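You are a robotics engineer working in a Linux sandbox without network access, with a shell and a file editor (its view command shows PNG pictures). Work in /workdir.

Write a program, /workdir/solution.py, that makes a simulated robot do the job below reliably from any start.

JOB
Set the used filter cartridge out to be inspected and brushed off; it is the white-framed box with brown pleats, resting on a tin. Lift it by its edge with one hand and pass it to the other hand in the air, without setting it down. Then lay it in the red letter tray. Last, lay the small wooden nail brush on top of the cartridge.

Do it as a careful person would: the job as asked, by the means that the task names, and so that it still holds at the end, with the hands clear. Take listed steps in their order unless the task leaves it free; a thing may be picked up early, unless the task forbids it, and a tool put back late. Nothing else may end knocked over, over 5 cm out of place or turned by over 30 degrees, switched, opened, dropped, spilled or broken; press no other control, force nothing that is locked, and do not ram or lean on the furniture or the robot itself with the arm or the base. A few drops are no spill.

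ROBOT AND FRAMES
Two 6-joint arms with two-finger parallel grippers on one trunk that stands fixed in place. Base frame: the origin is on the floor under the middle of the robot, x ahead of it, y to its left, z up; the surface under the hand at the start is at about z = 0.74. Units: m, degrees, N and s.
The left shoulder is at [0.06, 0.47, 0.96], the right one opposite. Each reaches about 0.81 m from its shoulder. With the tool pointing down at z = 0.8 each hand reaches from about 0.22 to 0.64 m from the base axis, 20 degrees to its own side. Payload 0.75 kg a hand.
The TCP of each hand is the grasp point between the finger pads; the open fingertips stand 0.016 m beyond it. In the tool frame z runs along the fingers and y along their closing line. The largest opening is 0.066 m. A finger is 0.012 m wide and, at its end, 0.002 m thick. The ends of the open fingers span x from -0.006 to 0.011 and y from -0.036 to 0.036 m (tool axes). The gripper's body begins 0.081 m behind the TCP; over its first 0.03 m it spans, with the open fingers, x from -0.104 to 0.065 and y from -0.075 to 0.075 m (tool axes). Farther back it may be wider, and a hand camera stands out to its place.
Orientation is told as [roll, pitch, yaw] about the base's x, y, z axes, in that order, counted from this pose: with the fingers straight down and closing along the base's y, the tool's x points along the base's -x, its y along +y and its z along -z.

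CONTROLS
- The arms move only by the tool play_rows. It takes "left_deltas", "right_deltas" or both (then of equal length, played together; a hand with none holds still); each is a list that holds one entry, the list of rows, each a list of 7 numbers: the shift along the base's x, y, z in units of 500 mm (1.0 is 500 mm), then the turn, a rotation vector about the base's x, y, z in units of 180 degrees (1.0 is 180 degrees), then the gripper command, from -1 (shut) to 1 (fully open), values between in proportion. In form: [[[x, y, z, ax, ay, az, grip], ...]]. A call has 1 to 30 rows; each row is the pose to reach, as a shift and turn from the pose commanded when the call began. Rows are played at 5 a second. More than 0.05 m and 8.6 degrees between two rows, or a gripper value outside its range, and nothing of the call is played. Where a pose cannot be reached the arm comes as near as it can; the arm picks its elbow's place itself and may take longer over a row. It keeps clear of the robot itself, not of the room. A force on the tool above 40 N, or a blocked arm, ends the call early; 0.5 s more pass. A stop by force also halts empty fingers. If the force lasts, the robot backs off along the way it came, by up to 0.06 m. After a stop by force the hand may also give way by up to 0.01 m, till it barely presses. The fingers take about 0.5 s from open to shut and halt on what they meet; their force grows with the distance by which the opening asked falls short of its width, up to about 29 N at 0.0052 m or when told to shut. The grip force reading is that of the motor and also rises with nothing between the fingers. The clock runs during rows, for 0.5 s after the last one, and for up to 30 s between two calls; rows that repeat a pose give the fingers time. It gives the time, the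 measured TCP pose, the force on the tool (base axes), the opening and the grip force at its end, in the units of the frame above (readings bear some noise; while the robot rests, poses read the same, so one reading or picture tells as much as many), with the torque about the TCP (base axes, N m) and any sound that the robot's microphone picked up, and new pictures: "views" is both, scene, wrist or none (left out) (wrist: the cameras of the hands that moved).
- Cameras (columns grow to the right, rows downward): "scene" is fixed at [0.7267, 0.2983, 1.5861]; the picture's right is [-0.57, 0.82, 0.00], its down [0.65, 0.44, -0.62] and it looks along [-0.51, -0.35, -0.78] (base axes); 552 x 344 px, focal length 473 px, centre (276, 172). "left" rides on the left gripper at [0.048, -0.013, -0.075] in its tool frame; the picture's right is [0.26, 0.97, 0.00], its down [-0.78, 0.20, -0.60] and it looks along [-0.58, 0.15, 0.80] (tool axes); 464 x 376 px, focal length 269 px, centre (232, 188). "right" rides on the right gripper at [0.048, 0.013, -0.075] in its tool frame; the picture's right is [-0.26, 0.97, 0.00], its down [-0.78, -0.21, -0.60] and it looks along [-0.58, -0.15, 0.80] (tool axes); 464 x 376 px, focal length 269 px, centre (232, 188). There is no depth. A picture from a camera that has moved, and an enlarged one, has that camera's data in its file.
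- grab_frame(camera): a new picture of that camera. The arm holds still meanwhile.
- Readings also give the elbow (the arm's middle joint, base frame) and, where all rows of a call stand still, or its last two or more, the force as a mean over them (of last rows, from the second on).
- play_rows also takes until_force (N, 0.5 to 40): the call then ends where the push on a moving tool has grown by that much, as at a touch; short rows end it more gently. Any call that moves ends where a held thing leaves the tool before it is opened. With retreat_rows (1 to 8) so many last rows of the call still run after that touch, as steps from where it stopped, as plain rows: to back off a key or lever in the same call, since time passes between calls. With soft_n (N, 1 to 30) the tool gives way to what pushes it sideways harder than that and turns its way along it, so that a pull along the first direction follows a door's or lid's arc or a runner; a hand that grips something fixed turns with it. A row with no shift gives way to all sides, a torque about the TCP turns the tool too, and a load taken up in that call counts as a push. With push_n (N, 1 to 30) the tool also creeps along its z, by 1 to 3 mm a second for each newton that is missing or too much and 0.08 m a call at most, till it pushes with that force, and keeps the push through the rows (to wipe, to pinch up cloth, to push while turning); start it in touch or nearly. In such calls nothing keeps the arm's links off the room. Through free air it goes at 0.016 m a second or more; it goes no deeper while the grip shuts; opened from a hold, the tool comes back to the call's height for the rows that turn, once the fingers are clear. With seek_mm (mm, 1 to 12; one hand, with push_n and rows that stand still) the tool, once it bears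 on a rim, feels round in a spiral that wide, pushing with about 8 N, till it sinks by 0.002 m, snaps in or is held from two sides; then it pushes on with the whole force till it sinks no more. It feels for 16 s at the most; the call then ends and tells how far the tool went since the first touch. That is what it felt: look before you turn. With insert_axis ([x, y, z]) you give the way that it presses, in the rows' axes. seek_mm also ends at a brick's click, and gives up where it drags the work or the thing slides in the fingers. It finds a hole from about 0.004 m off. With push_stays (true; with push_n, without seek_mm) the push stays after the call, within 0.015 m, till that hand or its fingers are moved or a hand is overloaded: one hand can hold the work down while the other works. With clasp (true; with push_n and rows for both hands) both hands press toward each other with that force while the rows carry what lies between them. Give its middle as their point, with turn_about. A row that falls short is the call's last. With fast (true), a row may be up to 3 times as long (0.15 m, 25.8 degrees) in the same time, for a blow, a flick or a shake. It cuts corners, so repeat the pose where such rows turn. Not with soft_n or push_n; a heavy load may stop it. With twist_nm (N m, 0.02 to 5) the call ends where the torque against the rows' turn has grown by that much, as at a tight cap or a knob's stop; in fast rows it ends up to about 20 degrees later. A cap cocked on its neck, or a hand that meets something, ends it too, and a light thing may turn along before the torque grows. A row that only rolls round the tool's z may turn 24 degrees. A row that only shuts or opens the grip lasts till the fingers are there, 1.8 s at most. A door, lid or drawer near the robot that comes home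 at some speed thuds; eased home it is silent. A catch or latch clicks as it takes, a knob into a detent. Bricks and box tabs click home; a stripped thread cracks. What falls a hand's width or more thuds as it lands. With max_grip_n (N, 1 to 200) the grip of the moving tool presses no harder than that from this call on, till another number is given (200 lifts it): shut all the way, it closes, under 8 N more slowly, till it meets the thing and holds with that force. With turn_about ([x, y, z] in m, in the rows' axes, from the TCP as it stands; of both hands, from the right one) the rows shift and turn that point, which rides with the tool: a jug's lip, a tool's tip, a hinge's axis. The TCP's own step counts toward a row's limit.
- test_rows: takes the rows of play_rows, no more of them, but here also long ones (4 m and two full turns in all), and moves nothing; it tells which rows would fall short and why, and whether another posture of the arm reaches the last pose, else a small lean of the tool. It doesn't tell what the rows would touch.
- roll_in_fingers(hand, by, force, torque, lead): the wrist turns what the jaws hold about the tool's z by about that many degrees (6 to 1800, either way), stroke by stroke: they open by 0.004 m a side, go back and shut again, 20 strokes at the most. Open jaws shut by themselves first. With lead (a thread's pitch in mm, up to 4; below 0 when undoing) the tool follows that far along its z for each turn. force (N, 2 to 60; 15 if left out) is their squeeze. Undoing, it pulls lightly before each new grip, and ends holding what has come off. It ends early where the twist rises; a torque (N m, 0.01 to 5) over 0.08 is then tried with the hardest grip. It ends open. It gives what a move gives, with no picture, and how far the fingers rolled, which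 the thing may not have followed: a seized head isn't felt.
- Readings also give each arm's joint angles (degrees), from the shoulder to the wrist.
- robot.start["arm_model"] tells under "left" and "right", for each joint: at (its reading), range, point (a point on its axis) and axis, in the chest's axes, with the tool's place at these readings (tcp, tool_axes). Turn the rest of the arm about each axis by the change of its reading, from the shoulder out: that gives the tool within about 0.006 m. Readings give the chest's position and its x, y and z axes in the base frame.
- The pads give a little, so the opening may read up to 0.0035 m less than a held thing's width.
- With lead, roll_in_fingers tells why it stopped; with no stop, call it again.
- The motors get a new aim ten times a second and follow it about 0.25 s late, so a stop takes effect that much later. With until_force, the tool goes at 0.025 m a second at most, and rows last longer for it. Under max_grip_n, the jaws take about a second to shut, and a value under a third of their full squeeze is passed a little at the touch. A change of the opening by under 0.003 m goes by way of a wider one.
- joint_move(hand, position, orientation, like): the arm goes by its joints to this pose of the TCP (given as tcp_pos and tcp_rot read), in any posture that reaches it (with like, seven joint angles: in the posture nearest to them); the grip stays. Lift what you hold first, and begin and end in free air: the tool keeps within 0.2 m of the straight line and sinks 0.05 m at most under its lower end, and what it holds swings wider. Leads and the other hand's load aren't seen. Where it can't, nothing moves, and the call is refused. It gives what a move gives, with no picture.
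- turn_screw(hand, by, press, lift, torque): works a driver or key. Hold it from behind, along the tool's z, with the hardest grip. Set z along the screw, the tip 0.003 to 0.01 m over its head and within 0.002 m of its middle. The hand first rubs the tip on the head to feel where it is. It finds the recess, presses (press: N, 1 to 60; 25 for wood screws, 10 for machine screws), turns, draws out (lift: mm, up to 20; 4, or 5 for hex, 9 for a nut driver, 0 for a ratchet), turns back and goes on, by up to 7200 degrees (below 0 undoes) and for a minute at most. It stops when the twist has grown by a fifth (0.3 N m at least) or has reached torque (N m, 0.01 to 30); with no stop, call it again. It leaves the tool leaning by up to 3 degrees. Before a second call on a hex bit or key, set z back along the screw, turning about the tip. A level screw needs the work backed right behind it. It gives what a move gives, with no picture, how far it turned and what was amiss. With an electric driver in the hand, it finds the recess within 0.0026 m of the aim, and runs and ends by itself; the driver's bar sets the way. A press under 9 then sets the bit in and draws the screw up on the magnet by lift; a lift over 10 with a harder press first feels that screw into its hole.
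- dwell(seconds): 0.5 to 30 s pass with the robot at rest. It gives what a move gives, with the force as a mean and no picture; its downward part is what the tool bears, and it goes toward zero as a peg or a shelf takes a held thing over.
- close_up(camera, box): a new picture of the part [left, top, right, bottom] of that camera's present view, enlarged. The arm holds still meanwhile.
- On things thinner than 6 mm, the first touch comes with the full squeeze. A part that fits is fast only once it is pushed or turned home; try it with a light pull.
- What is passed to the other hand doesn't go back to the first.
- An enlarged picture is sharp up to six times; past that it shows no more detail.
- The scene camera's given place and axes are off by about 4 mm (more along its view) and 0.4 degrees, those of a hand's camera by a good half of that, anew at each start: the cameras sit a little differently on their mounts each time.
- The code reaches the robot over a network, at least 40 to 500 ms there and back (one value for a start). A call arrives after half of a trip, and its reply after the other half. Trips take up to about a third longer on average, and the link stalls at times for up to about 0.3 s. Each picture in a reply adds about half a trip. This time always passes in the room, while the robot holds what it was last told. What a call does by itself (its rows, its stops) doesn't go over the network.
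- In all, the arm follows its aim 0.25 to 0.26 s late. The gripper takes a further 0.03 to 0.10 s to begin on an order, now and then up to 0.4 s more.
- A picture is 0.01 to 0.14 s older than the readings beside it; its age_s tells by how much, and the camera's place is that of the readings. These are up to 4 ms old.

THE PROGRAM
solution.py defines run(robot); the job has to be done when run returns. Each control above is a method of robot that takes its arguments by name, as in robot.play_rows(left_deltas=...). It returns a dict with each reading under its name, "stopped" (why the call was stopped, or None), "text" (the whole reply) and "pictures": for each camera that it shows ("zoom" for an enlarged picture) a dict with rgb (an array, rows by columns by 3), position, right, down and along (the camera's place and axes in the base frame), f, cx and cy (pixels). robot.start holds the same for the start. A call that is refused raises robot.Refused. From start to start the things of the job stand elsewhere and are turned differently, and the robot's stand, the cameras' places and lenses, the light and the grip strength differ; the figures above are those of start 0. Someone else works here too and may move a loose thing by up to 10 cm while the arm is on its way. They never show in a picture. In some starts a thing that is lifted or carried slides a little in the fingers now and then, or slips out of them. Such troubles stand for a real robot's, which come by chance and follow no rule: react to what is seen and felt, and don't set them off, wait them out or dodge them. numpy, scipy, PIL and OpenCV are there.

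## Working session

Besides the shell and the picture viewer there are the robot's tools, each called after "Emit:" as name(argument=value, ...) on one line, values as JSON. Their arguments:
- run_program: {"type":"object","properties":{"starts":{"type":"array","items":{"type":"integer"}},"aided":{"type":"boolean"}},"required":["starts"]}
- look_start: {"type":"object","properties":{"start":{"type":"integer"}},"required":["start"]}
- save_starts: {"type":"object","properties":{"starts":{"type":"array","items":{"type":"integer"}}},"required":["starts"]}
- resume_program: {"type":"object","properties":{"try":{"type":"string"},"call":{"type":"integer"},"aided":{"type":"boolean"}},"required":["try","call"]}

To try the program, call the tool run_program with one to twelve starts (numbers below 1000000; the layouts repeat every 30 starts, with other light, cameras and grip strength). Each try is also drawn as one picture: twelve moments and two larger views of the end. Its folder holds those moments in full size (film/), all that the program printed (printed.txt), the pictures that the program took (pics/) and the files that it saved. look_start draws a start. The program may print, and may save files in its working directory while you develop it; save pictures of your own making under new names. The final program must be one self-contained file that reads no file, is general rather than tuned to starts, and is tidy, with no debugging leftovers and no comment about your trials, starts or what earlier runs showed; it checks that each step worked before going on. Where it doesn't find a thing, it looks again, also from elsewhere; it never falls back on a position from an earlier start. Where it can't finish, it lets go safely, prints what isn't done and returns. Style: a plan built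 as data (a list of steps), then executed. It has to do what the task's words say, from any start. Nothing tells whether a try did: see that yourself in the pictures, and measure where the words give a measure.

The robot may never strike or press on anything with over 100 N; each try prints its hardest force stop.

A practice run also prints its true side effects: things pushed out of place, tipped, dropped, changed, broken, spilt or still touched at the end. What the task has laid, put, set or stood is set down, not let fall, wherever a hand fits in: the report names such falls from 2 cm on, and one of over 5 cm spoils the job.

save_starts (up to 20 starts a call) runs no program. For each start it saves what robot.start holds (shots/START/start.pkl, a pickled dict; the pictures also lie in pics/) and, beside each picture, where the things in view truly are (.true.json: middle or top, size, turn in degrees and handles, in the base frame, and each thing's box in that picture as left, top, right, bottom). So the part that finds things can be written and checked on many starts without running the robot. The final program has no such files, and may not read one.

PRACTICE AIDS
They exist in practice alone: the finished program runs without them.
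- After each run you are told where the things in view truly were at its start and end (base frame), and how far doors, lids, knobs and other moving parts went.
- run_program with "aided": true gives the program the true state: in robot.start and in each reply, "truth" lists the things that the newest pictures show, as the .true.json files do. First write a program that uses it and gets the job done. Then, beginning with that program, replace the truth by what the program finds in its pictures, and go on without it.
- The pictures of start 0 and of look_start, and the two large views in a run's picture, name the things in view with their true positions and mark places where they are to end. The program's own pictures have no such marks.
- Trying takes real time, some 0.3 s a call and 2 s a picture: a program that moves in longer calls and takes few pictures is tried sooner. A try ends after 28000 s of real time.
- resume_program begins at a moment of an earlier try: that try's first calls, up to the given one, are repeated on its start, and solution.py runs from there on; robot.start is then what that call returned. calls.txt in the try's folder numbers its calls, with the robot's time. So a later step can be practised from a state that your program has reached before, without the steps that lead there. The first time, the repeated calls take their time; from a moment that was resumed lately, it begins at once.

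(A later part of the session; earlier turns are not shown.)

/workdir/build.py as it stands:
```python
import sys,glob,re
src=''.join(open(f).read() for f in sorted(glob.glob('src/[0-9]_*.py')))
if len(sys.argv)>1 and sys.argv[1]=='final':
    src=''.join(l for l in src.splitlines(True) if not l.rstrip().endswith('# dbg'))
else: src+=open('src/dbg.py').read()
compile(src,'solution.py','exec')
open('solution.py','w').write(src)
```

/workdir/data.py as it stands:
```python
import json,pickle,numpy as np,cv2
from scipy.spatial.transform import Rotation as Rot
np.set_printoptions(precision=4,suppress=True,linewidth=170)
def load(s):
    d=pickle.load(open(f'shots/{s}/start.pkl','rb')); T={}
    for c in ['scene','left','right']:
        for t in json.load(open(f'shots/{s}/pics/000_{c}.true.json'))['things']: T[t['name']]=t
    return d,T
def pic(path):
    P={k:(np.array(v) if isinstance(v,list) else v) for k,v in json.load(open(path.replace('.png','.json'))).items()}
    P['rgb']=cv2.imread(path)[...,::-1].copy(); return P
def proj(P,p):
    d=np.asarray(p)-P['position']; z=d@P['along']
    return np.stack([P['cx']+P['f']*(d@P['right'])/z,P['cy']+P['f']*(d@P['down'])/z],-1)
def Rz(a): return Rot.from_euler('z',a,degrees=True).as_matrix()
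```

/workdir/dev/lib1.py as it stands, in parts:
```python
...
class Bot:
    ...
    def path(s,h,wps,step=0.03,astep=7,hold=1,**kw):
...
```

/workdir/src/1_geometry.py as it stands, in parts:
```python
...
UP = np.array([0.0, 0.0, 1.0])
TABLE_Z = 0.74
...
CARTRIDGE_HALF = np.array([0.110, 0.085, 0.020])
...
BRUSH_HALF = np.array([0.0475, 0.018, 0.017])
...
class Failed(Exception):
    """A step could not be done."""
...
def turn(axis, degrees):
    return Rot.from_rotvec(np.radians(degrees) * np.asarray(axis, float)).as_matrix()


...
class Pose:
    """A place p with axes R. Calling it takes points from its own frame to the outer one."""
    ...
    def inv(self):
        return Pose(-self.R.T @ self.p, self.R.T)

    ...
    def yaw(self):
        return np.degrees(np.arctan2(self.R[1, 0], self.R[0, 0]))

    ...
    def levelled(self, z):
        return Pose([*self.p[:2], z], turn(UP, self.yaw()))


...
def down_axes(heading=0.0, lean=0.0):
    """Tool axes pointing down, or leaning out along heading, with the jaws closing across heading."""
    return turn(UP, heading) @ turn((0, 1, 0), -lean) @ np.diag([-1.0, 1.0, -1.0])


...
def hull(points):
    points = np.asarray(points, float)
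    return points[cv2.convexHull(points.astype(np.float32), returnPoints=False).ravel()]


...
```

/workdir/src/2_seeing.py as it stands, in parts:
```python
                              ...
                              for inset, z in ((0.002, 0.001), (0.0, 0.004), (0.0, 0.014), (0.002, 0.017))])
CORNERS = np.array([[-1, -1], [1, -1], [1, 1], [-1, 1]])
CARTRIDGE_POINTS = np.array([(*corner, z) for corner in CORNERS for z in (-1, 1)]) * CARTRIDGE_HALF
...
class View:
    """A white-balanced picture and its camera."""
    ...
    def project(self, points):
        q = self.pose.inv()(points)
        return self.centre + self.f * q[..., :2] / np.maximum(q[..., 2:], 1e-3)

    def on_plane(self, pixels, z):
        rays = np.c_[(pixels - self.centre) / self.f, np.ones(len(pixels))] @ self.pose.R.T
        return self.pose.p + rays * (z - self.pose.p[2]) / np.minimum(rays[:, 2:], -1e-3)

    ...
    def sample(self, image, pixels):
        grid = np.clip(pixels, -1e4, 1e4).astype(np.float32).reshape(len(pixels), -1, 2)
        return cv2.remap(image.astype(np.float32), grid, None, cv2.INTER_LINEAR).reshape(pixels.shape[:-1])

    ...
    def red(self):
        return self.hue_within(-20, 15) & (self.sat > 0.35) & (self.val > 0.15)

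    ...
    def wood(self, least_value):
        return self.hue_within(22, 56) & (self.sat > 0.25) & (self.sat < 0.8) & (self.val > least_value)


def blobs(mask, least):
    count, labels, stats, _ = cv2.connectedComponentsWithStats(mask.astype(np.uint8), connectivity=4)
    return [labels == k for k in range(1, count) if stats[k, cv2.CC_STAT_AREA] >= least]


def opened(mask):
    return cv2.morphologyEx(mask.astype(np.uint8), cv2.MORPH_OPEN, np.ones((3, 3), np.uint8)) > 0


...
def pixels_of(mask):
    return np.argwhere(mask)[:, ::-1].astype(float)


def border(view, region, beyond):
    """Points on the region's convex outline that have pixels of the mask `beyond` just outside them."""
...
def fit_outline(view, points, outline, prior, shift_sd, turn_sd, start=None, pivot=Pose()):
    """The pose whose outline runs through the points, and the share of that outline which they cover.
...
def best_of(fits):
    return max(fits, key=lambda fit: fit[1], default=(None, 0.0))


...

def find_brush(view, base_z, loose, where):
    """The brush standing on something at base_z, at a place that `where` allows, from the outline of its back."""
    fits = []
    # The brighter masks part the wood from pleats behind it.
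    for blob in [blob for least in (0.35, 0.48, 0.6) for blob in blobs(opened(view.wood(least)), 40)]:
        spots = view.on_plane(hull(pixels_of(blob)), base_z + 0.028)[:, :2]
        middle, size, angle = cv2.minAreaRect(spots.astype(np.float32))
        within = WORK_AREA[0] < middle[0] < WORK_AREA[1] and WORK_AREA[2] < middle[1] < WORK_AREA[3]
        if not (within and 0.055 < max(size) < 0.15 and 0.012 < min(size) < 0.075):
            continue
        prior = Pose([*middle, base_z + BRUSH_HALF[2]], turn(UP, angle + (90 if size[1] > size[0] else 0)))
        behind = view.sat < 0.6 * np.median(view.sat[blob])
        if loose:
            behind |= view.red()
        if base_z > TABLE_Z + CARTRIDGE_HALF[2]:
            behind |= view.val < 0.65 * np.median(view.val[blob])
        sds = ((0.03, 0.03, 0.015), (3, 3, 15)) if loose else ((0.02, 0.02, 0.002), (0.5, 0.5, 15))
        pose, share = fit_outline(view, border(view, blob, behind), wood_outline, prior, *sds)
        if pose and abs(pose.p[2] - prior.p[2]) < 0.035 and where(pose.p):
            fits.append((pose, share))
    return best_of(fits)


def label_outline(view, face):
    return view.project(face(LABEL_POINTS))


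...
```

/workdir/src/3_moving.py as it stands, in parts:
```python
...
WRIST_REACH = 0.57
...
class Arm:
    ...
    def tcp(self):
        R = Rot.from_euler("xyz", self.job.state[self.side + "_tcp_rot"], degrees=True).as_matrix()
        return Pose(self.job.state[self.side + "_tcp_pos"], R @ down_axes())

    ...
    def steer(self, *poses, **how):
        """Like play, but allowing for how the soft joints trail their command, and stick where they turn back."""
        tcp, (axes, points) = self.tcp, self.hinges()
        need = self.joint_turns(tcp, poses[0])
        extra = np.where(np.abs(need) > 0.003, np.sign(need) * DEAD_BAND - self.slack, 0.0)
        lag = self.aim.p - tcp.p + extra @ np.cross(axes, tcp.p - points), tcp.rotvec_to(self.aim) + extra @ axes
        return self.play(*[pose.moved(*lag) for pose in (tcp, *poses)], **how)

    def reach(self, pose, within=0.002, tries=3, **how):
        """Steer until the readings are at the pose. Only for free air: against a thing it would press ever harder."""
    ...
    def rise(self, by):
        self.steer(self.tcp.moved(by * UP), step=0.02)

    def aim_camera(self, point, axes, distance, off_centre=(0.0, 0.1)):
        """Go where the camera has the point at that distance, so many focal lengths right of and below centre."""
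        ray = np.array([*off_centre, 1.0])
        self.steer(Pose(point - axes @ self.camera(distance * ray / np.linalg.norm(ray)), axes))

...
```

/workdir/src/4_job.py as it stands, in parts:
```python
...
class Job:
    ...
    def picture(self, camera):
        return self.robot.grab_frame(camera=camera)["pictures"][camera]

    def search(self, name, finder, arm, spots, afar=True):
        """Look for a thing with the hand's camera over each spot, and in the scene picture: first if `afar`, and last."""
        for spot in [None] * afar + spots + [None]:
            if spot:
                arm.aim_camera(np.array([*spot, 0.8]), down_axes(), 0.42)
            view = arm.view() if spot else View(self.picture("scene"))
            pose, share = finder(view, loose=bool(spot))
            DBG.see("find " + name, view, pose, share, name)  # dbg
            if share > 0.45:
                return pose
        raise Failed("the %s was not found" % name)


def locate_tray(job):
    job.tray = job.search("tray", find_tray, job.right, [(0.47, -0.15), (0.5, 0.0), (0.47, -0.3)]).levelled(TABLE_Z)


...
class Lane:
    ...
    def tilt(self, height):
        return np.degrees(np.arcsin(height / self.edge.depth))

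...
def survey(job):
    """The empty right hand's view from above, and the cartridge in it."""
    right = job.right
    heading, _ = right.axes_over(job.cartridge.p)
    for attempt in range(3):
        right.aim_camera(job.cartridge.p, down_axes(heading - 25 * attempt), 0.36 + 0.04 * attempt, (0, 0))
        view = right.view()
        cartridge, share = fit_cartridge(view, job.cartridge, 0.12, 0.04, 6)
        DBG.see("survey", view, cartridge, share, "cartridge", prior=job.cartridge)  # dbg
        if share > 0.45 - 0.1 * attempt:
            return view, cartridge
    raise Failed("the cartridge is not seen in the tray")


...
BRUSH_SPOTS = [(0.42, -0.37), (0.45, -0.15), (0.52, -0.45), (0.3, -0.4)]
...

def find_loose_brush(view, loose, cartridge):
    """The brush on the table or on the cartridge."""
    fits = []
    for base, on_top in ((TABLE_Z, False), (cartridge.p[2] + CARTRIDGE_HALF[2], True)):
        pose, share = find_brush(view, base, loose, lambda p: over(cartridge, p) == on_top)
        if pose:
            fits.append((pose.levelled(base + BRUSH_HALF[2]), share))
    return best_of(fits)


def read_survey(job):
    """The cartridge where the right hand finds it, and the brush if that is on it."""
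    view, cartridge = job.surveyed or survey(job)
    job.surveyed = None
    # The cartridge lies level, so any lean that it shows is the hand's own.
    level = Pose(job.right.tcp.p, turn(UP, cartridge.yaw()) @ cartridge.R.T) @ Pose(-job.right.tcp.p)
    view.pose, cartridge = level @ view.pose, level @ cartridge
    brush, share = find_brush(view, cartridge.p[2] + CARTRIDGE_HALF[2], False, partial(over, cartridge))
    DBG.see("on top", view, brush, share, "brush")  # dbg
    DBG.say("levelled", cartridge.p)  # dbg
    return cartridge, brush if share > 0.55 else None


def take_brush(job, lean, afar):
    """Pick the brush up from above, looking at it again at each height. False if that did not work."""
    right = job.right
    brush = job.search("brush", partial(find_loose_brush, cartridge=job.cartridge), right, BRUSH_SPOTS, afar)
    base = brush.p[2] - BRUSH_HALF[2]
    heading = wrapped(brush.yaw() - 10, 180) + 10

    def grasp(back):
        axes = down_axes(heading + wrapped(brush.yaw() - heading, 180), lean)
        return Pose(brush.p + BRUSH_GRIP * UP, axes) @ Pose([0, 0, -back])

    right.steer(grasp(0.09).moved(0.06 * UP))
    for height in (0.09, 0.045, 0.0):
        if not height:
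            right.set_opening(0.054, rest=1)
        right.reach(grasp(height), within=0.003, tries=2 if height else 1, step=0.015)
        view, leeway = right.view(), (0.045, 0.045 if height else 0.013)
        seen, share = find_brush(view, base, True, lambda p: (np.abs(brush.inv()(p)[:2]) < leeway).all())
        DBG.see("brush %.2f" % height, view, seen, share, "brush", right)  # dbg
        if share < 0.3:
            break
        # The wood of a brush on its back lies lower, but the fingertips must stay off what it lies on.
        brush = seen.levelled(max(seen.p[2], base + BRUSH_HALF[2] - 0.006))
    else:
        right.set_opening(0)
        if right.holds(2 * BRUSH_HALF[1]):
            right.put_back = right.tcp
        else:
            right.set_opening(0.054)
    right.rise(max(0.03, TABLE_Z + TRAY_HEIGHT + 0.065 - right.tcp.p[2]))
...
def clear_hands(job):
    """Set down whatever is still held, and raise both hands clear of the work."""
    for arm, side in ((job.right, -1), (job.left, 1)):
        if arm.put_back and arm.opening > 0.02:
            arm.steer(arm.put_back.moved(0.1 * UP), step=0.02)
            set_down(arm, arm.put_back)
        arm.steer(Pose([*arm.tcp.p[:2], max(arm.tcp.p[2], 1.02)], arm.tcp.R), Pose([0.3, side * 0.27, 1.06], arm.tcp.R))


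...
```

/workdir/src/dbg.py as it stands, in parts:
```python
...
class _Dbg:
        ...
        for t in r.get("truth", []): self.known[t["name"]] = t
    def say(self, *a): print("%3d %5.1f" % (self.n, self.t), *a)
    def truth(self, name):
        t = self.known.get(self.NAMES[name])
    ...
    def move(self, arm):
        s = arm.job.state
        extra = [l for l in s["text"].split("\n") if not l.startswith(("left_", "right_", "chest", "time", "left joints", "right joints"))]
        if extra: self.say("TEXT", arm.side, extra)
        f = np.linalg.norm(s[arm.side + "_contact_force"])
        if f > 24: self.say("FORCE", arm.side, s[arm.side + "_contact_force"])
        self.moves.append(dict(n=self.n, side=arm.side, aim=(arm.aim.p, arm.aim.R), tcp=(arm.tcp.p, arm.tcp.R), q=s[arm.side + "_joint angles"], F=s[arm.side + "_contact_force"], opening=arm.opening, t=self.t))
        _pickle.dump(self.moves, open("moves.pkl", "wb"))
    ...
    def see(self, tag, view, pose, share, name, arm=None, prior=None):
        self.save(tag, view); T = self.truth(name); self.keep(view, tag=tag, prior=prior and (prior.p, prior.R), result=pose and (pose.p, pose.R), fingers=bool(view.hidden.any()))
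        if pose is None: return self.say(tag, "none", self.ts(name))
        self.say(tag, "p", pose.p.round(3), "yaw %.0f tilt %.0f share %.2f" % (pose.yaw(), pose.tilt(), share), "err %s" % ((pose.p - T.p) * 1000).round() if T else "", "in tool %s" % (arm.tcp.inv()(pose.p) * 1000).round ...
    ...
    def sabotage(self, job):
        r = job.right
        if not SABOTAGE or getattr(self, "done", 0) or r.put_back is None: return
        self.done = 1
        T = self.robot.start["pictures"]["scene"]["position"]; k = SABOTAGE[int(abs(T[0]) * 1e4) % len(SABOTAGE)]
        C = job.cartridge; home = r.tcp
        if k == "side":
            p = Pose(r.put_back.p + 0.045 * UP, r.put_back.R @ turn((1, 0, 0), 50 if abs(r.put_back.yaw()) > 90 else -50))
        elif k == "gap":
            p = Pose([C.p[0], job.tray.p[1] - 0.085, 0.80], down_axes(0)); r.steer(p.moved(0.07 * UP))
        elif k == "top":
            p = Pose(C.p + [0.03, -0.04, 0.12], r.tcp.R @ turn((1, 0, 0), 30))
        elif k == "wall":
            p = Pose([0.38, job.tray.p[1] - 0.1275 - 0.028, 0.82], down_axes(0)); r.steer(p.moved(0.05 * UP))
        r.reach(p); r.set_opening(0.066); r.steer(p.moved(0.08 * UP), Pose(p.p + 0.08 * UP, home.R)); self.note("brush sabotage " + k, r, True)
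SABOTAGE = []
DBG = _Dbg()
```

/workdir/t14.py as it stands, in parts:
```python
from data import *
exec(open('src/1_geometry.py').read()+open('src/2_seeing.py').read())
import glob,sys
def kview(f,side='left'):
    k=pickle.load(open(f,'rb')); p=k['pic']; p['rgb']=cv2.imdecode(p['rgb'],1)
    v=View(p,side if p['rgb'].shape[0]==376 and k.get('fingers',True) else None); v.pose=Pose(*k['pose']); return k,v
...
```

View /workdir/v/m1.jpg

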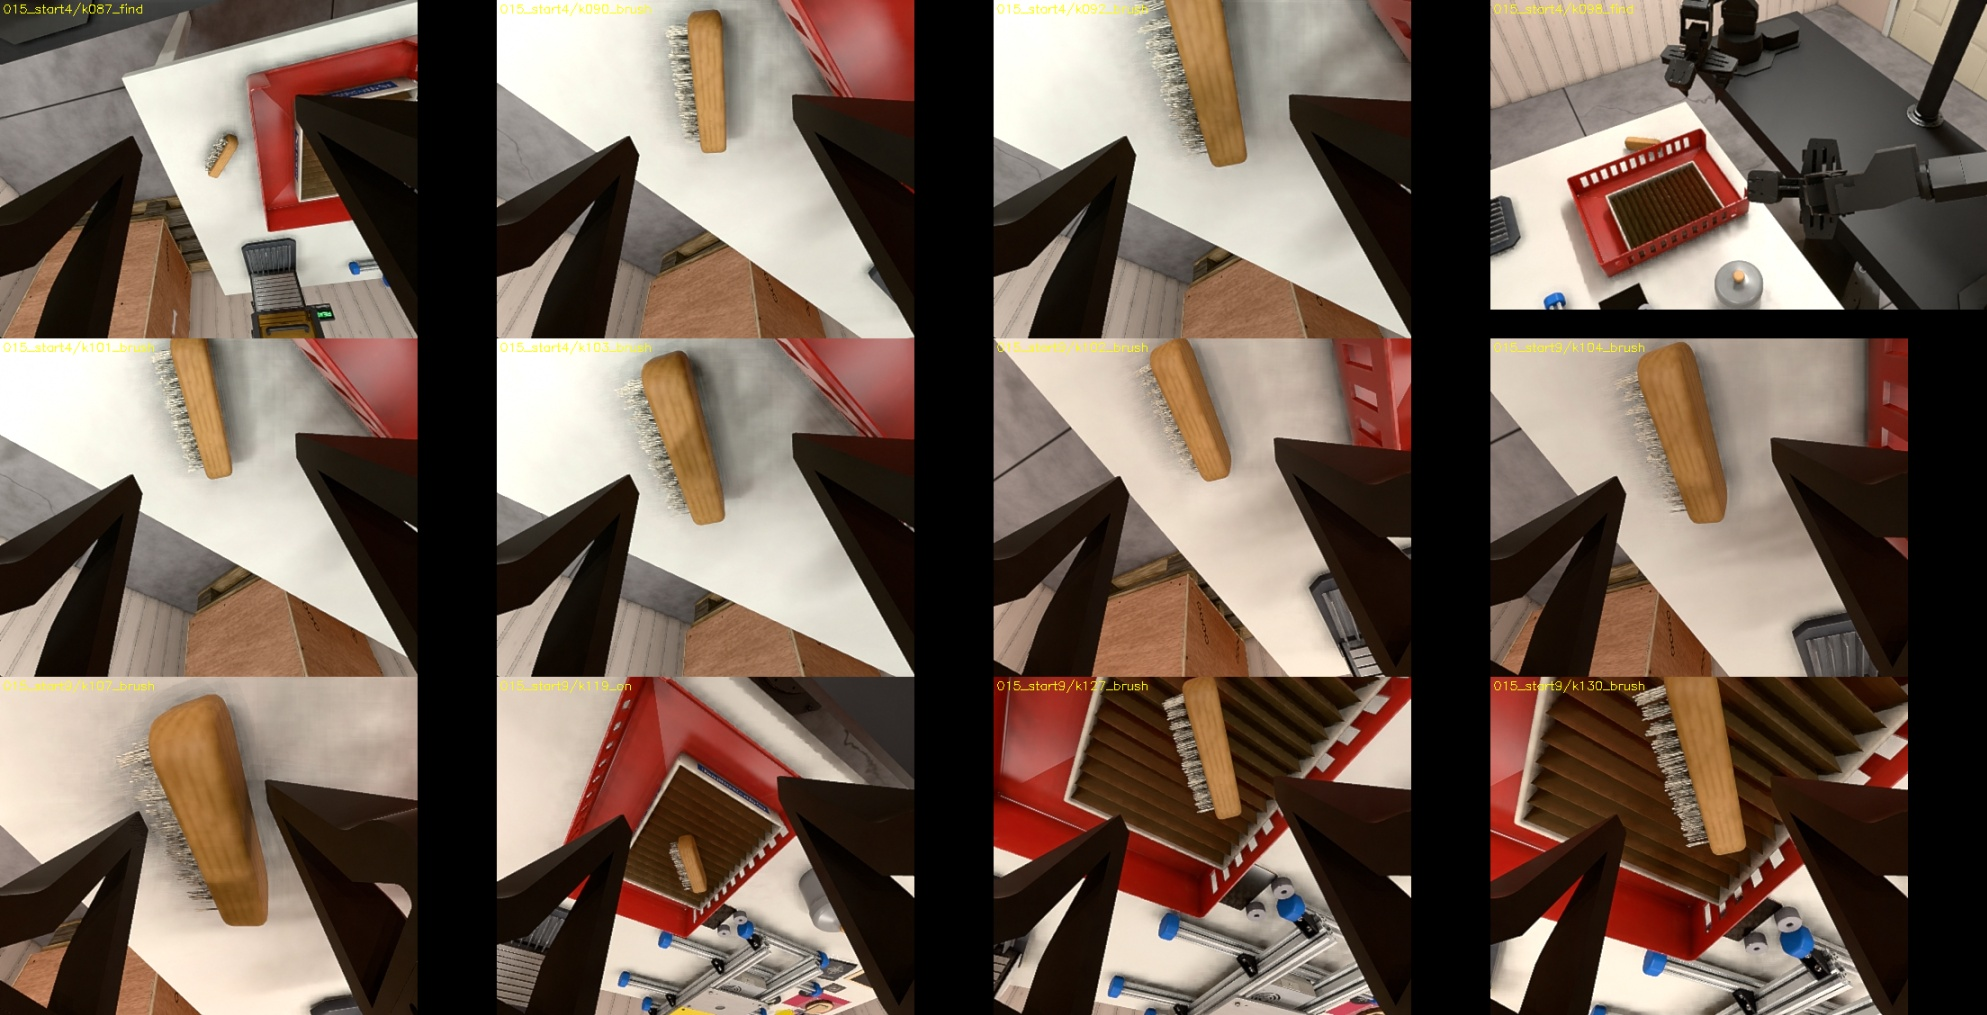

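```bash
cd /workdir && python3 - <<'E'
p='src/2_seeing.py'; s=open(p).read()
old=s[s.index('def find_brush('):s.index('def label_outline(')]
new='''def fit_brush_on_side(view, points, prior, sds):
    """The wood looks the same both ways round; the bristles are on the side where the picture is rougher."""
    roll = Pose(R=turn((1, 0, 0), 90))
    pose, share = fit_outline(view, points, wood_outline, prior @ roll, *sds, pivot=roll.inv())
    if pose is None:
        return None, 0.0
    rough = cv2.blur(np.abs(cv2.Laplacian(view.grey, -1)), (3, 3))
    ways = pose, pose @ Pose([0, 0, 0.018], turn((1, 0, 0), 180))
    return max(ways, key=lambda way: view.sample(rough, view.project(way(BRISTLE_POINTS))).mean()), 0.9 * share


def find_brush(view, base_z, loose, where):
    """The brush lying on something at base_z, at a place that `where` allows, from the outline of its wood."""
    sds = ((0.03, 0.03, 0.015), (3, 3, 15)) if loose else ((0.02, 0.02, 0.002), (0.5, 0.5, 15))
    fits = []
    # The brighter masks part the wood from pleats behind it.
    for blob in [blob for least in (0.35, 0.48, 0.6) for blob in blobs(opened(view.wood(least)), 40)]:
        spots = view.on_plane(hull(pixels_of(blob)), base_z + 0.028)[:, :2]
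        middle, size, angle = cv2.minAreaRect(spots.astype(np.float32))
        prior = Pose([*middle, base_z + BRUSH_HALF[2]], turn(UP, angle + (90 if size[1] > size[0] else 0)))
        if not (where(prior.p) and 0.055 < max(size) < 0.15 and 0.012 < min(size) < 0.075):
            continue
        behind = view.sat < 0.6 * np.median(view.sat[blob])
        if loose:
            behind |= view.red()
        if base_z > TABLE_Z + CARTRIDGE_HALF[2]:
            behind |= view.val < 0.65 * np.median(view.val[blob])
        points = border(view, blob, behind)
        fits += [fit_outline(view, points, wood_outline, prior, *sds), fit_brush_on_side(view, points, prior, sds)]
    return best_of([(pose, share) for pose, share in fits if pose and abs(pose.p[2] - base_z - BRUSH_HALF[2]) < 0.035])


'''
s=s.replace(old,new)
s=s.replace('''CORNERS = np.array(''','''BRISTLE_POINTS = np.array([(x, 0, z) for x in np.linspace(-0.03, 0.03, 13) for z in (-0.013, -0.009)])
CORNERS = np.array(''')
open(p,'w').write(s)
p='src/4_job.py'; s=open(p).read()
old=s[s.index('    def search('):s.index('def locate_tray(')]
new='''    def search(self, name, finder, arm, spots, sure=0.45, afar=True):
        """Look for a thing with the hand's camera over each spot, and in the scene picture: last, and first if `afar`."""
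        fits = []
        for spot in [None] * afar + spots + [None]:
            if spot:
                arm.aim_camera(np.array([*spot, 0.8]), down_axes(), 0.42)
            view = arm.view() if spot else View(self.picture("scene"))
            fits.append(finder(view, loose=bool(spot)))
            DBG.see("find " + name, view, *fits[-1], name)  # dbg
            if fits[-1][1] > sure:
                break
        pose, share = best_of(fits)
        if share < 0.4:
            raise Failed("the %s was not found" % name)
        return pose


'''
s=s.replace(old,new)
old=s[s.index('def find_loose_brush('):s.index('def read_survey(')]
new='''def find_loose_brush(job, view, loose):
    """The brush on the cartridge, or else on the table or the tray's floor within the right hand's reach."""
    on_top = partial(over, job.cartridge)

    def beside(point):
        return not on_top(point) and point[0] > 0.18 and np.hypot(*(point - job.right.shoulder)[:2]) < WRIST_REACH

    fits = []
    for base, where in ((TABLE_Z, beside), (job.cartridge.p[2] + CARTRIDGE_HALF[2], on_top)):
        pose, share = find_brush(view, base, loose, where)
        fits.append((pose and pose.levelled(base + BRUSH_HALF[2]), share))
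    return best_of(fits)


'''
s=s.replace(old,new)
s=s.replace('''partial(find_loose_brush, cartridge=job.cartridge), right, BRUSH_SPOTS, afar)''','''partial(find_loose_brush, job), right, BRUSH_SPOTS, 0.6, afar)''')
old=s[s.index('        view, leeway = '):s.index('        # The wood of a brush on its back')]
new='''        view = right.view()
        seen, share = find_brush(view, base, True, lambda point: np.hypot(*(point - brush.p)[:2]) < 0.05)
        DBG.see("brush %.2f" % height, view, seen, share, "brush", right)  # dbg
        if share < 0.3 or (not height and abs(brush.inv()(seen.p)[1]) > 0.014):
            break
'''
s=s.replace(old,new)
s=s.replace('''        arm.steer(Pose([*arm.tcp.p[:2], max(arm.tcp.p[2], 1.02)], arm.tcp.R), Pose([0.3, side * 0.27, 1.06], arm.tcp.R))
''','''        if arm.tcp.p[2] < 1.0:
            arm.rise(1.02 - arm.tcp.p[2])
        arm.steer(Pose([0.3, side * 0.27, 1.06], arm.tcp.R))
''')
open(p,'w').write(s)
p='src/dbg.py'; s=open(p).read()
s=s.replace("r.put_back.p + 0.045 * UP, r.put_back.R @ turn((1, 0, 0), 50 if abs(r.put_back.yaw()) > 90 else -50)","r.put_back.p + 0.07 * UP, r.put_back.R @ turn((1, 0, 0), -40)")
open(p,'w').write(s)
E
python3 - <<'E'
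import os; os.chdir('/workdir')
import sys; sys.path.insert(0,'/workdir')
from t14 import *
np.set_printoptions(precision=3,suppress=True,linewidth=200)
import time
for f in sorted(glob.glob('runs/015_start[49]/k*.pkl')+glob.glob('runs/014_start1[01]/k*.pkl')+glob.glob('runs/014_start28/k*.pkl')):
    k=pickle.load(open(f,'rb'))
    if not ('brush' in k['tag'] or 'on top' in k['tag']): continue
    k,v=kview(f,'right'); B=k['known']['nail brush']
    T=np.array(B['centre'])
    loose=k['pic']['rgb'].shape[0]==376 and 'on top' not in k['tag']
    P=k['result'] and Pose(*k['result'])
    if 'on top' in k['tag'] and T[2]<0.78: continue
    t=time.time()
    c,s=find_brush(v,T[2]-0.017-0.008*('on top' in k['tag']),loose,lambda p:np.hypot(*(p-T)[:2])<0.1)
    print(f[5:].ljust(28),k['tag'].ljust(11),'t',B['tilt'],'%.2f'%s,c and ((c.p-T)*1000).round(),c and round(c.tilt()),'was',P and ((P.p-T)*1000).round(),'%.2f'%(time.time()-t))
E
```

```text
014_start10/k069_find.pkl    find brush  t 0 1.02 [-1.  4.  0.] 0 was [-1.  4.  0.] 0.38
014_start10/k072_brush.pkl   brush 0.09  t 0 1.00 [-0. -5. -1.] 1 was [-0. -5. -1.] 0.69
014_start10/k074_brush.pkl   brush 0.04  t 0 0.00 None None was None 0.04
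014_start10/k079_find.pkl    find brush  t 0 0.72 [-2.  3.  0.] 0 was [  77. -251.    0.] 0.27
014_start10/k082_brush.pkl   brush 0.09  t 0 0.00 None None was None 0.03
014_start10/k087_find.pkl    find brush  t 0 0.72 [-2.  3.  0.] 0 was [  75. -252.    0.] 0.27
014_start10/k090_brush.pkl   brush 0.09  t 0 0.00 None None was None 0.02
014_start10/k095_find.pkl    find brush  t 0 0.72 [-2.  3.  0.] 0 was [-2.  3.  0.] 0.21
014_start10/k098_brush.pkl   brush 0.09  t 0 1.00 [-1. -4. -1.] 1 was [-1. -4. -1.] 0.23
014_start10/k100_brush.pkl   brush 0.04  t 0 0.88 [ 1. -5. -2.] 1 was [ 1. -5. -2.] 0.27
014_start10/k103_brush.pkl   brush 0.00  t 0 0.89 [ 2. -5. -2.] 1 was [ 2. -5. -2.] 0.24
014_start10/k115_on.pkl      on top      t 0 0.94 [-4.  9. -8.] 0 was [ -2.  11. -10.] 0.40
014_start11/k069_find.pkl    find brush  t 0 0.67 [ 3. -2. -0.] 0 was [ 2. -2.  0.] 0.18
014_start11/k072_brush.pkl   brush 0.09  t 0 0.91 [ 3. -4.  1.] 2 was [ 4. -4. -0.] 0.74
014_start11/k074_brush.pkl   brush 0.04  t 0 0.78 [1. 0. 1.] 1 was [ 2. -0. -1.] 0.27
014_start11/k077_brush.pkl   brush 0.00  t 0 0.78 [-1.  3.  0.] 0 was [-1.  3.  0.] 0.29
014_start11/k087_find.pkl    find brush  t 180 0.00 None None was None 0.01
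014_start11/k089_find.pkl    find brush  t 180 1.00 [ 17. -14. -13.] 1 was [ 17. -14.   0.] 0.27
014_start11/k093_brush.pkl   brush 0.09  t 180 0.67 [  2.  -4. -14.] 0 was [  2.  -4. -14.] 0.18
014_start11/k095_brush.pkl   brush 0.04  t 180 0.83 [ -0.   1. -14.] 1 was [ -0.   1. -14.] 0.48
014_start11/k098_brush.pkl   brush 0.00  t 180 0.39 [-25.  -2. -15.] 3 was [ -5.   2. -23.] 0.26
014_start11/k110_on.pkl      on top      t 180 0.81 [-10.   0.  -8.] 0 was [ -5.   5. -11.] 0.37
014_start28/k065_find.pkl    find brush  t 0 0.99 [-2.  1. -0.] 0 was [-2.  1.  0.] 0.20
014_start28/k069_brush.pkl   brush 0.09  t 0 0.80 [-2. -1. -3.] 2 was [ 4.  4. -4.] 0.25
014_start28/k071_brush.pkl   brush 0.04  t 0 0.80 [-2.  0. -2.] 1 was [-2.  0. -2.] 0.28
014_start28/k074_brush.pkl   brush 0.00  t 0 0.64 [-3. -1. -2.] 1 was [-4. -1. -2.] 0.41
014_start28/k086_on.pkl      on top      t 0 1.02 [ 15. -16.  -7.] 0 was [ 15. -16.  -7.] 0.31
015_start4/k067_find.pkl     find brush  t 0 0.76 [ 3. -0. -0.] 0 was [ 3. -0.  0.] 0.25
015_start4/k070_brush.pkl    brush 0.09  t 0 0.81 [-0.  5.  1.] 1 was [-0.  5.  1.] 0.22
015_start4/k072_brush.pkl    brush 0.04  t 0 0.88 [-0.  4.  2.] 2 was [-0.  4.  2.] 0.41
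015_start4/k075_brush.pkl    brush 0.00  t 0 0.88 [0. 2. 2.] 2 was [0. 2. 2.] 0.43
015_start4/k087_find.pkl     find brush  t 90 0.89 [ -8.   9. -14.] 89 was [-4. 16. -1.] 0.47
015_start4/k090_brush.pkl    brush 0.09  t 90 0.87 [-2.  4. -0.] 78 was [ 13.  -6. -32.] 0.60
015_start4/k092_brush.pkl    brush 0.04  t 90 0.46 [-10.  12.  22.] 90 was None 0.29
015_start4/k098_find.pkl     find brush  t 90 0.57 [ 7. 14. -0.] 0 was [ 7. 13. -1.] 0.16
015_start4/k101_brush.pkl    brush 0.09  t 90 0.59 [-2.  4.  0.] 86 was [ 7. 19.  1.] 0.39
015_start4/k103_brush.pkl    brush 0.04  t 90 0.82 [-1.  2.  0.] 81 was [ 8. 14. -3.] 0.35
015_start4/k106_brush.pkl    brush 0.00  t 77 0.75 [0. 0. 3.] 71 was [  4.   1. -25.] 0.28
015_start4/k115_find.pkl     find brush  t 0 0.99 [-14.   9.  -8.] 2 was [-14.   9.   0.] 0.23
015_start4/k118_brush.pkl    brush 0.09  t 0 0.95 [-0.  5.  3.] 3 was [-0.  5.  3.] 0.24
015_start4/k121_brush.pkl    brush 0.04  t 0 0.86 [1. 3. 2.] 2 was [1. 3. 2.] 0.25
015_start4/k124_brush.pkl    brush 0.00  t 0 0.84 [2. 1. 2.] 1 was [2. 1. 2.] 0.34
015_start4/k136_on.pkl       on top      t 0 0.98 [ 1.  4. -7.] 0 was [ 0.  3. -7.] 0.23
015_start9/k066_find.pkl     find brush  t 0 1.00 [ 2. -0. -0.] 0 was [ 2. -0.  0.] 0.25
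015_start9/k069_brush.pkl    brush 0.09  t 0 0.87 [ 2. -3. -2.] 0 was [ 2. -3. -2.] 0.34
015_start9/k071_brush.pkl    brush 0.04  t 0 0.90 [ 2. -2. -2.] 1 was [ 2. -2. -2.] 0.29
015_start9/k074_brush.pkl    brush 0.00  t 0 0.92 [ 2. -1. -2.] 1 was [ 2. -1. -2.] 0.32
015_start9/k088_find.pkl     find brush  t 77 0.69 [ 12. -13. -17.] 1 was [ 12. -13.   0.] 0.30
015_start9/k091_brush.pkl    brush 0.09  t 77 0.40 [  6.   7. -12.] 1 was [  6.   7. -12.] 0.35
015_start9/k093_brush.pkl    brush 0.04  t 77 0.58 [-20.  -6.  32.] 90 was None 0.42
015_start9/k099_find.pkl     find brush  t 77 0.89 [ 1. -3. -0.] 90 was [3. 7. 0.] 0.18
015_start9/k102_brush.pkl    brush 0.09  t 77 0.81 [-0. -5.  2.] 73 was [ 1.  7. -4.] 0.35
015_start9/k104_brush.pkl    brush 0.04  t 77 0.86 [ 0. -4.  1.] 73 was [ 2.  8. -4.] 0.36
015_start9/k107_brush.pkl    brush 0.00  t 77 0.78 [ 1. -3.  3.] 74 was [  5.  -0. -31.] 0.42
015_start9/k119_on.pkl       on top      t 90 0.79 [16. -4. -8.] 90 was [  5.  -1. -13.] 0.34
015_start9/k121_find.pkl     find brush  t 90 0.00 None None was [  75. -413.  -45.] 0.02
015_start9/k123_find.pkl     find brush  t 90 0.56 [ 15. -19.  -4.] 93 was [ 1. -9. -1.] 0.47
015_start9/k127_brush.pkl    brush 0.09  t 90 0.83 [ 5. -4. -3.] 83 was [  8.   1. -25.] 0.40
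015_start9/k130_brush.pkl    brush 0.04  t 90 0.58 [ -4. -11.  12.] 91 was None 0.47
015_start9/k135_on.pkl       on top      t 90 0.84 [16. -3. -8.] 90 was [  5.   1. -11.] 0.45
015_start9/k136_find.pkl     find brush  t 90 0.88 [0. 1. 0.] 90 was [-1.  1. -1.] 0.28
015_start9/k139_brush.pkl    brush 0.09  t 90 0.86 [ 6. -4. -3.] 84 was [  6.  -3. -17.] 0.47
015_start9/k141_brush.pkl    brush 0.04  t 90 0.63 [ -5. -12.  13.] 90 was None 0.46
015_start9/k146_on.pkl       on top      t 90 0.81 [15. -4. -8.] 90 was [  4.  -0. -13.] 0.36
015_start9/k148_find.pkl     find brush  t 90 0.00 None None was None 0.01
015_start9/k150_find.pkl     find brush  t 90 0.54 [ 17. -20.  -6.] 93 was [ 13. -13.  -1.] 0.21
015_start9/k152_find.pkl     find brush  t 90 0.00 None None was [ 138. -416.  -45.] 0.02
015_start9/k156_brush.pkl    brush 0.09  t 90 0.00 None None was None 0.00
015_start9/k161_on.pkl       on top      t 90 0.80 [17. -4. -8.] 90 was [ -1.   4. -13.] 0.23
015_start9/k162_find.pkl     find brush  t 90 0.88 [0. 1. 0.] 90 was [-1.  1. -1.] 0.25
015_start9/k165_brush.pkl    brush 0.09  t 90 0.85 [ 6. -4. -3.] 85 was [ -1.   9. -28.] 0.51
015_start9/k167_brush.pkl    brush 0.04  t 90 0.74 [ 5. -3. -2.] 84 was [-11.   6.  -0.] 0.37
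015_start9/k170_brush.pkl    brush 0.00  t 28 0.87 [ 3. -1. -3.] 16 was [ 3. -1. -3.] 0.32
015_start9/k183_on.pkl       on top      t 0 0.92 [ 8. -3. -8.] 0 was [ 10.  -3. -10.] 0.28
```

```bash
cd /workdir && sed -i 's/np.hypot(\*(point - brush.p)\[:2\]) < 0.05)/np.hypot(*(point - brush.p)[:2]) < 0.06)/' src/4_job.py && python3 - <<'E'
p='src/dbg.py'; s=open(p).read()
s=s.replace('''def say(self, *a): print("%3d %5.1f" % (self.n, self.t), *a)''','''def say(self, *a):
        with open("log.txt", "a") as f: print("%3d %5.1f" % (self.n, self.t), *a, file=f)''')
s=s.replace('''"left joints", "right joints"))]''','''"left joints", "right joints", "stops so far"))]''')
s=s.replace('''k = SABOTAGE[int(abs(T[0]) * 1e4) % len(SABOTAGE)]''','''k = SABOTAGE[int(abs(T[0]) * 1e4) % len(SABOTAGE)]; print("sabotage", k)''')
open(p,'w').write(s)
E
python3 build.py; sed -i 's/^SABOTAGE = .*/SABOTAGE = ["side", "gap", "top", "wall"]/' solution.py; python3 - <<'E'
import sys; sys.path.insert(0,'/workdir')
from data import *
for s in range(14,40):
    d,T=load(s); print(s,["side", "gap", "top", "wall"][int(abs(d['pictures']['scene']['position'][0])*1e4)%4],end='; ')
E
```

```text
14 side; 15 gap; 16 wall; 17 wall; 18 gap; 19 gap; 20 side; 21 top; 22 top; 23 top; 24 top; 25 top; 26 wall; 27 top; 28 top; 29 wall; 30 top; 31 wall; 32 top; 33 top; 34 wall; 35 side; 36 wall; 37 top; 38 wall; 39 wall; 
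```

Emit:
run_program(starts=[14,15,16,18,20,23,24,26], aided=true)

```text
start 14: the program ran to its end; ended at 176 s after 112 calls; force stops 0; side effects: none; picture: runs/016_start14/film.png
truly, at the start (base frame, m): used filter cassette middle [0.42, 0.15, 0.87], turned -90.0 degrees; offcut tray top [0.46, -0.15, 0.744], turned -90.0 degrees; nail brush middle [0.432, -0.39, 0.757], turned -170.0 degrees; key ring tin middle [0.42, 0.15, 0.78], turned -90.0 degrees; letter tray middle [0.46, -0.15, 0.772], turned -90.0 degrees; grey spacer middle [0.588, 0.084, 0.748], turned -90.0 degrees; metal card middle [0.619, 0.041, 0.743], turned -90.0 degrees
truly, at the end (base frame, m): used filter cassette middle [0.457, -0.114, 0.764], turned -90.0 degrees; offcut tray top [0.46, -0.15, 0.744], turned -90.0 degrees; nail brush middle [0.458, -0.116, 0.801], turned -135.0 degrees; lid middle [0.42, 0.149, 0.828], turned -90.0 degrees; key ring tin middle [0.42, 0.149, 0.78], turned -90.0 degrees; letter tray middle [0.46, -0.15, 0.772], turned -90.0 degrees
truly, parts that move: amber laser shield slides from 0 (shut) to 165 (open) mm: 165 at the start, 165 to 165 on the way, 165 at the end
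sabotage side
Done.

start 15: the program ran to its end; ended at 162 s after 114 calls; force stops 0; side effects: none; picture: runs/016_start15/film.png
truly, at the start (base frame, m): used filter cassette middle [0.42, 0.15, 0.87], turned -90.0 degrees; offcut tray top [0.388, -0.146, 0.744], turned -96.0 degrees; nail brush middle [0.498, -0.377, 0.757], turned -124.0 degrees; key ring tin middle [0.42, 0.15, 0.78], turned -90.0 degrees; letter tray middle [0.388, -0.146, 0.772], turned -96.0 degrees; grey spacer middle [0.588, 0.084, 0.748], turned -90.0 degrees; metal card middle [0.619, 0.041, 0.743], turned -90.0 degrees; grey spacer middle [0.647, 0.083, 0.748], turned -90.0 degrees
truly, at the end (base frame, m): used filter cassette middle [0.39, -0.118, 0.764], turned -96.0 degrees; offcut tray top [0.389, -0.154, 0.744], turned -96.0 degrees; nail brush middle [0.39, -0.108, 0.801], turned -134.0 degrees; lid middle [0.42, 0.149, 0.828], turned -90.0 degrees; letter tray middle [0.389, -0.154, 0.772], turned -96.0 degrees; key ring tin middle [0.42, 0.149, 0.78], turned -90.0 degrees
truly, parts that move: amber laser shield slides from 0 (shut) to 165 (open) mm: 165 at the start, 165 to 165 on the way, 165 at the end
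sabotage gap
Done.

start 16: the program ran to its end; ended at 179 s after 137 calls; force stops 0; side effects: none; picture: runs/016_start16/film.png
truly, at the start (base frame, m): used filter cassette middle [0.37, 0.15, 0.87], turned -90.0 degrees; offcut tray top [0.41, -0.15, 0.744], turned -90.0 degrees; nail brush middle [0.403, -0.384, 0.757], turned -158.0 degrees; lid middle [0.37, 0.15, 0.828], turned -90.0 degrees; key ring tin middle [0.37, 0.15, 0.78], turned -90.0 degrees; letter tray middle [0.41, -0.15, 0.772], turned -90.0 degrees; grey spacer middle [0.538, 0.084, 0.748], turned -90.0 degrees; metal card middle [0.569, 0.041, 0.743], turned -90.0 degrees
truly, at the end (base frame, m): used filter cassette middle [0.409, -0.117, 0.764], turned -91.0 degrees; offcut tray top [0.41, -0.149, 0.744], turned -90.0 degrees; nail brush middle [0.4, -0.108, 0.801], turned -134.0 degrees; lid middle [0.37, 0.149, 0.828], turned -90.0 degrees; key ring tin middle [0.37, 0.149, 0.78], turned -90.0 degrees; letter tray middle [0.41, -0.149, 0.772], turned -90.0 degrees; grey spacer middle [0.538, 0.084, 0.748], turned -90.0 degrees
truly, parts that move: amber laser shield slides from 0 (shut) to 165 (open) mm: 165 at the start, 165 to 165 on the way, 165 at the end
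sabotage wall
Done.

start 18: the program ran to its end; ended at 174 s after 114 calls; force stops 0; side effects: none; picture: runs/016_start18/film.png
truly, at the start (base frame, m): used filter cassette middle [0.37, 0.15, 0.87], turned -90.0 degrees; offcut tray top [0.41, -0.15, 0.744], turned -90.0 degrees; nail brush middle [0.444, -0.375, 0.757], turned -1.0 degrees; letter tray middle [0.41, -0.15, 0.772], turned -90.0 degrees; grey spacer middle [0.538, 0.084, 0.748], turned -90.0 degrees; amber laser shield middle [0.772, -0.275, 1.06], slid to 0.165 (shut 0.0, open 0.165); metal card middle [0.569, 0.041, 0.743], turned -90.0 degrees; grey spacer middle [0.597, 0.084, 0.748], turned -90.0 degrees
truly, at the end (base frame, m): used filter cassette middle [0.41, -0.108, 0.764], turned -90.0 degrees; offcut tray top [0.415, -0.144, 0.744], turned -90.0 degrees; nail brush middle [0.404, -0.107, 0.801], turned 47.0 degrees; lid middle [0.371, 0.149, 0.828], turned -90.0 degrees; key ring tin middle [0.371, 0.149, 0.78], turned -90.0 degrees; letter tray middle [0.415, -0.144, 0.772], turned -90.0 degrees; grey spacer middle [0.538, 0.084, 0.748], turned -90.0 degrees
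truly, parts that move: amber laser shield slides from 0 (shut) to 165 (open) mm: 165 at the start, 165 to 165 on the way, 165 at the end
sabotage gap
Done.

start 20: the program ran to its end; ended at 188 s after 123 calls; force stops 0; side effects: none; picture: runs/016_start20/film.png
truly, at the start (base frame, m): used filter cassette middle [0.42, 0.15, 0.87], turned -90.0 degrees; offcut tray top [0.46, -0.15, 0.744], turned -90.0 degrees; nail brush middle [0.357, -0.367, 0.757], turned -96.0 degrees; key ring tin middle [0.42, 0.15, 0.78], turned -90.0 degrees; letter tray middle [0.46, -0.15, 0.772], turned -90.0 degrees; metal card middle [0.619, 0.041, 0.743], turned -90.0 degrees; metal card middle [0.618, 0.04, 0.74], turned -90.0 degrees
truly, at the end (base frame, m): used filter cassette middle [0.455, -0.115, 0.764], turned -90.0 degrees; offcut tray top [0.46, -0.149, 0.744], turned -90.0 degrees; nail brush middle [0.453, -0.105, 0.802], turned -139.0 degrees; lid middle [0.42, 0.15, 0.828], turned -90.0 degrees; key ring tin middle [0.42, 0.15, 0.78], turned -90.0 degrees; letter tray middle [0.46, -0.149, 0.772], turned -90.0 degrees
truly, parts that move: amber laser shield slides from 0 (shut) to 165 (open) mm: 165 at the start, 165 to 165 on the way, 165 at the end
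sabotage side
Done.

start 23: the program ran to its end; ended at 165 s after 115 calls; force stops 0; side effects: none; picture: runs/016_start23/film.png
truly, at the start (base frame, m): used filter cassette middle [0.42, 0.1, 0.87], turned -90.0 degrees; offcut tray top [0.46, -0.2, 0.744], turned -90.0 degrees; nail brush middle [0.393, -0.434, 0.757], turned 133.0 degrees; key ring tin middle [0.42, 0.1, 0.78], turned -90.0 degrees; grey spacer middle [0.588, 0.034, 0.748], turned -90.0 degrees; letter tray middle [0.46, -0.2, 0.772], turned -90.0 degrees; metal card middle [0.619, -0.009, 0.743], turned -90.0 degrees; metal card middle [0.618, -0.01, 0.74], turned -90.0 degrees; grey spacer middle [0.647, 0.034, 0.748], turned -90.0 degrees
truly, at the end (base frame, m): used filter cassette middle [0.458, -0.163, 0.764], turned -90.0 degrees; offcut tray top [0.46, -0.197, 0.744], turned -90.0 degrees; nail brush middle [0.452, -0.151, 0.801], turned -145.0 degrees; lid middle [0.42, 0.1, 0.828], turned -90.0 degrees; key ring tin middle [0.42, 0.1, 0.78], turned -90.0 degrees; letter tray middle [0.46, -0.197, 0.772], turned -90.0 degrees
truly, parts that move: amber laser shield slides from 0 (shut) to 165 (open) mm: 165 at the start, 165 to 165 on the way, 165 at the end
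sabotage top
Done.

start 24: the program ran to its end; ended at 153 s after 111 calls; force stops 0; side effects: none; picture: runs/016_start24/film.png
truly, at the start (base frame, m): used filter cassette middle [0.37, 0.15, 0.87], turned -90.0 degrees; offcut tray top [0.41, -0.15, 0.744], turned -90.0 degrees; nail brush middle [0.466, -0.404, 0.757], turned 146.0 degrees; lid middle [0.37, 0.15, 0.828], turned -90.0 degrees; key ring tin middle [0.37, 0.15, 0.78], turned -90.0 degrees; metal card middle [0.569, 0.041, 0.743], turned -90.0 degrees; letter tray middle [0.41, -0.15, 0.772], turned -90.0 degrees
truly, at the end (base frame, m): used filter cassette middle [0.407, -0.116, 0.764], turned -90.0 degrees; offcut tray top [0.41, -0.149, 0.744], turned -90.0 degrees; nail brush middle [0.404, -0.116, 0.801], turned -132.0 degrees; lid middle [0.37, 0.15, 0.828], turned -90.0 degrees; key ring tin middle [0.37, 0.15, 0.78], turned -90.0 degrees; letter tray middle [0.41, -0.149, 0.772], turned -90.0 degrees; grey spacer middle [0.538, 0.084, 0.748], turned -90.0 degrees
truly, parts that move: amber laser shield slides from 0 (shut) to 165 (open) mm: 165 at the start, 165 to 165 on the way, 165 at the end
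sabotage top
Done.

start 26: the program ran to its end; ended at 174 s after 116 calls; force stops 0; side effects: none; picture: runs/016_start26/film.png
truly, at the start (base frame, m): used filter cassette middle [0.42, 0.1, 0.87], turned -90.0 degrees; offcut tray top [0.46, -0.2, 0.744], turned -90.0 degrees; nail brush middle [0.471, -0.419, 0.757], turned 106.0 degrees; letter tray middle [0.46, -0.2, 0.772], turned -90.0 degrees; grey spacer middle [0.588, 0.034, 0.748], turned -90.0 degrees; metal card middle [0.619, -0.009, 0.743], turned -90.0 degrees
truly, at the end (base frame, m): used filter cassette middle [0.462, -0.153, 0.764], turned -92.0 degrees; offcut tray top [0.464, -0.184, 0.744], turned -92.0 degrees; nail brush middle [0.464, -0.159, 0.801], turned -139.0 degrees; lid middle [0.42, 0.099, 0.828], turned -90.0 degrees; key ring tin middle [0.42, 0.099, 0.78], turned -90.0 degrees; letter tray middle [0.464, -0.184, 0.772], turned -92.0 degrees
truly, parts that move: amber laser shield slides from 0 (shut) to 165 (open) mm: 165 at the start, 165 to 165 on the way, 165 at the end
sabotage wall
Done.
```

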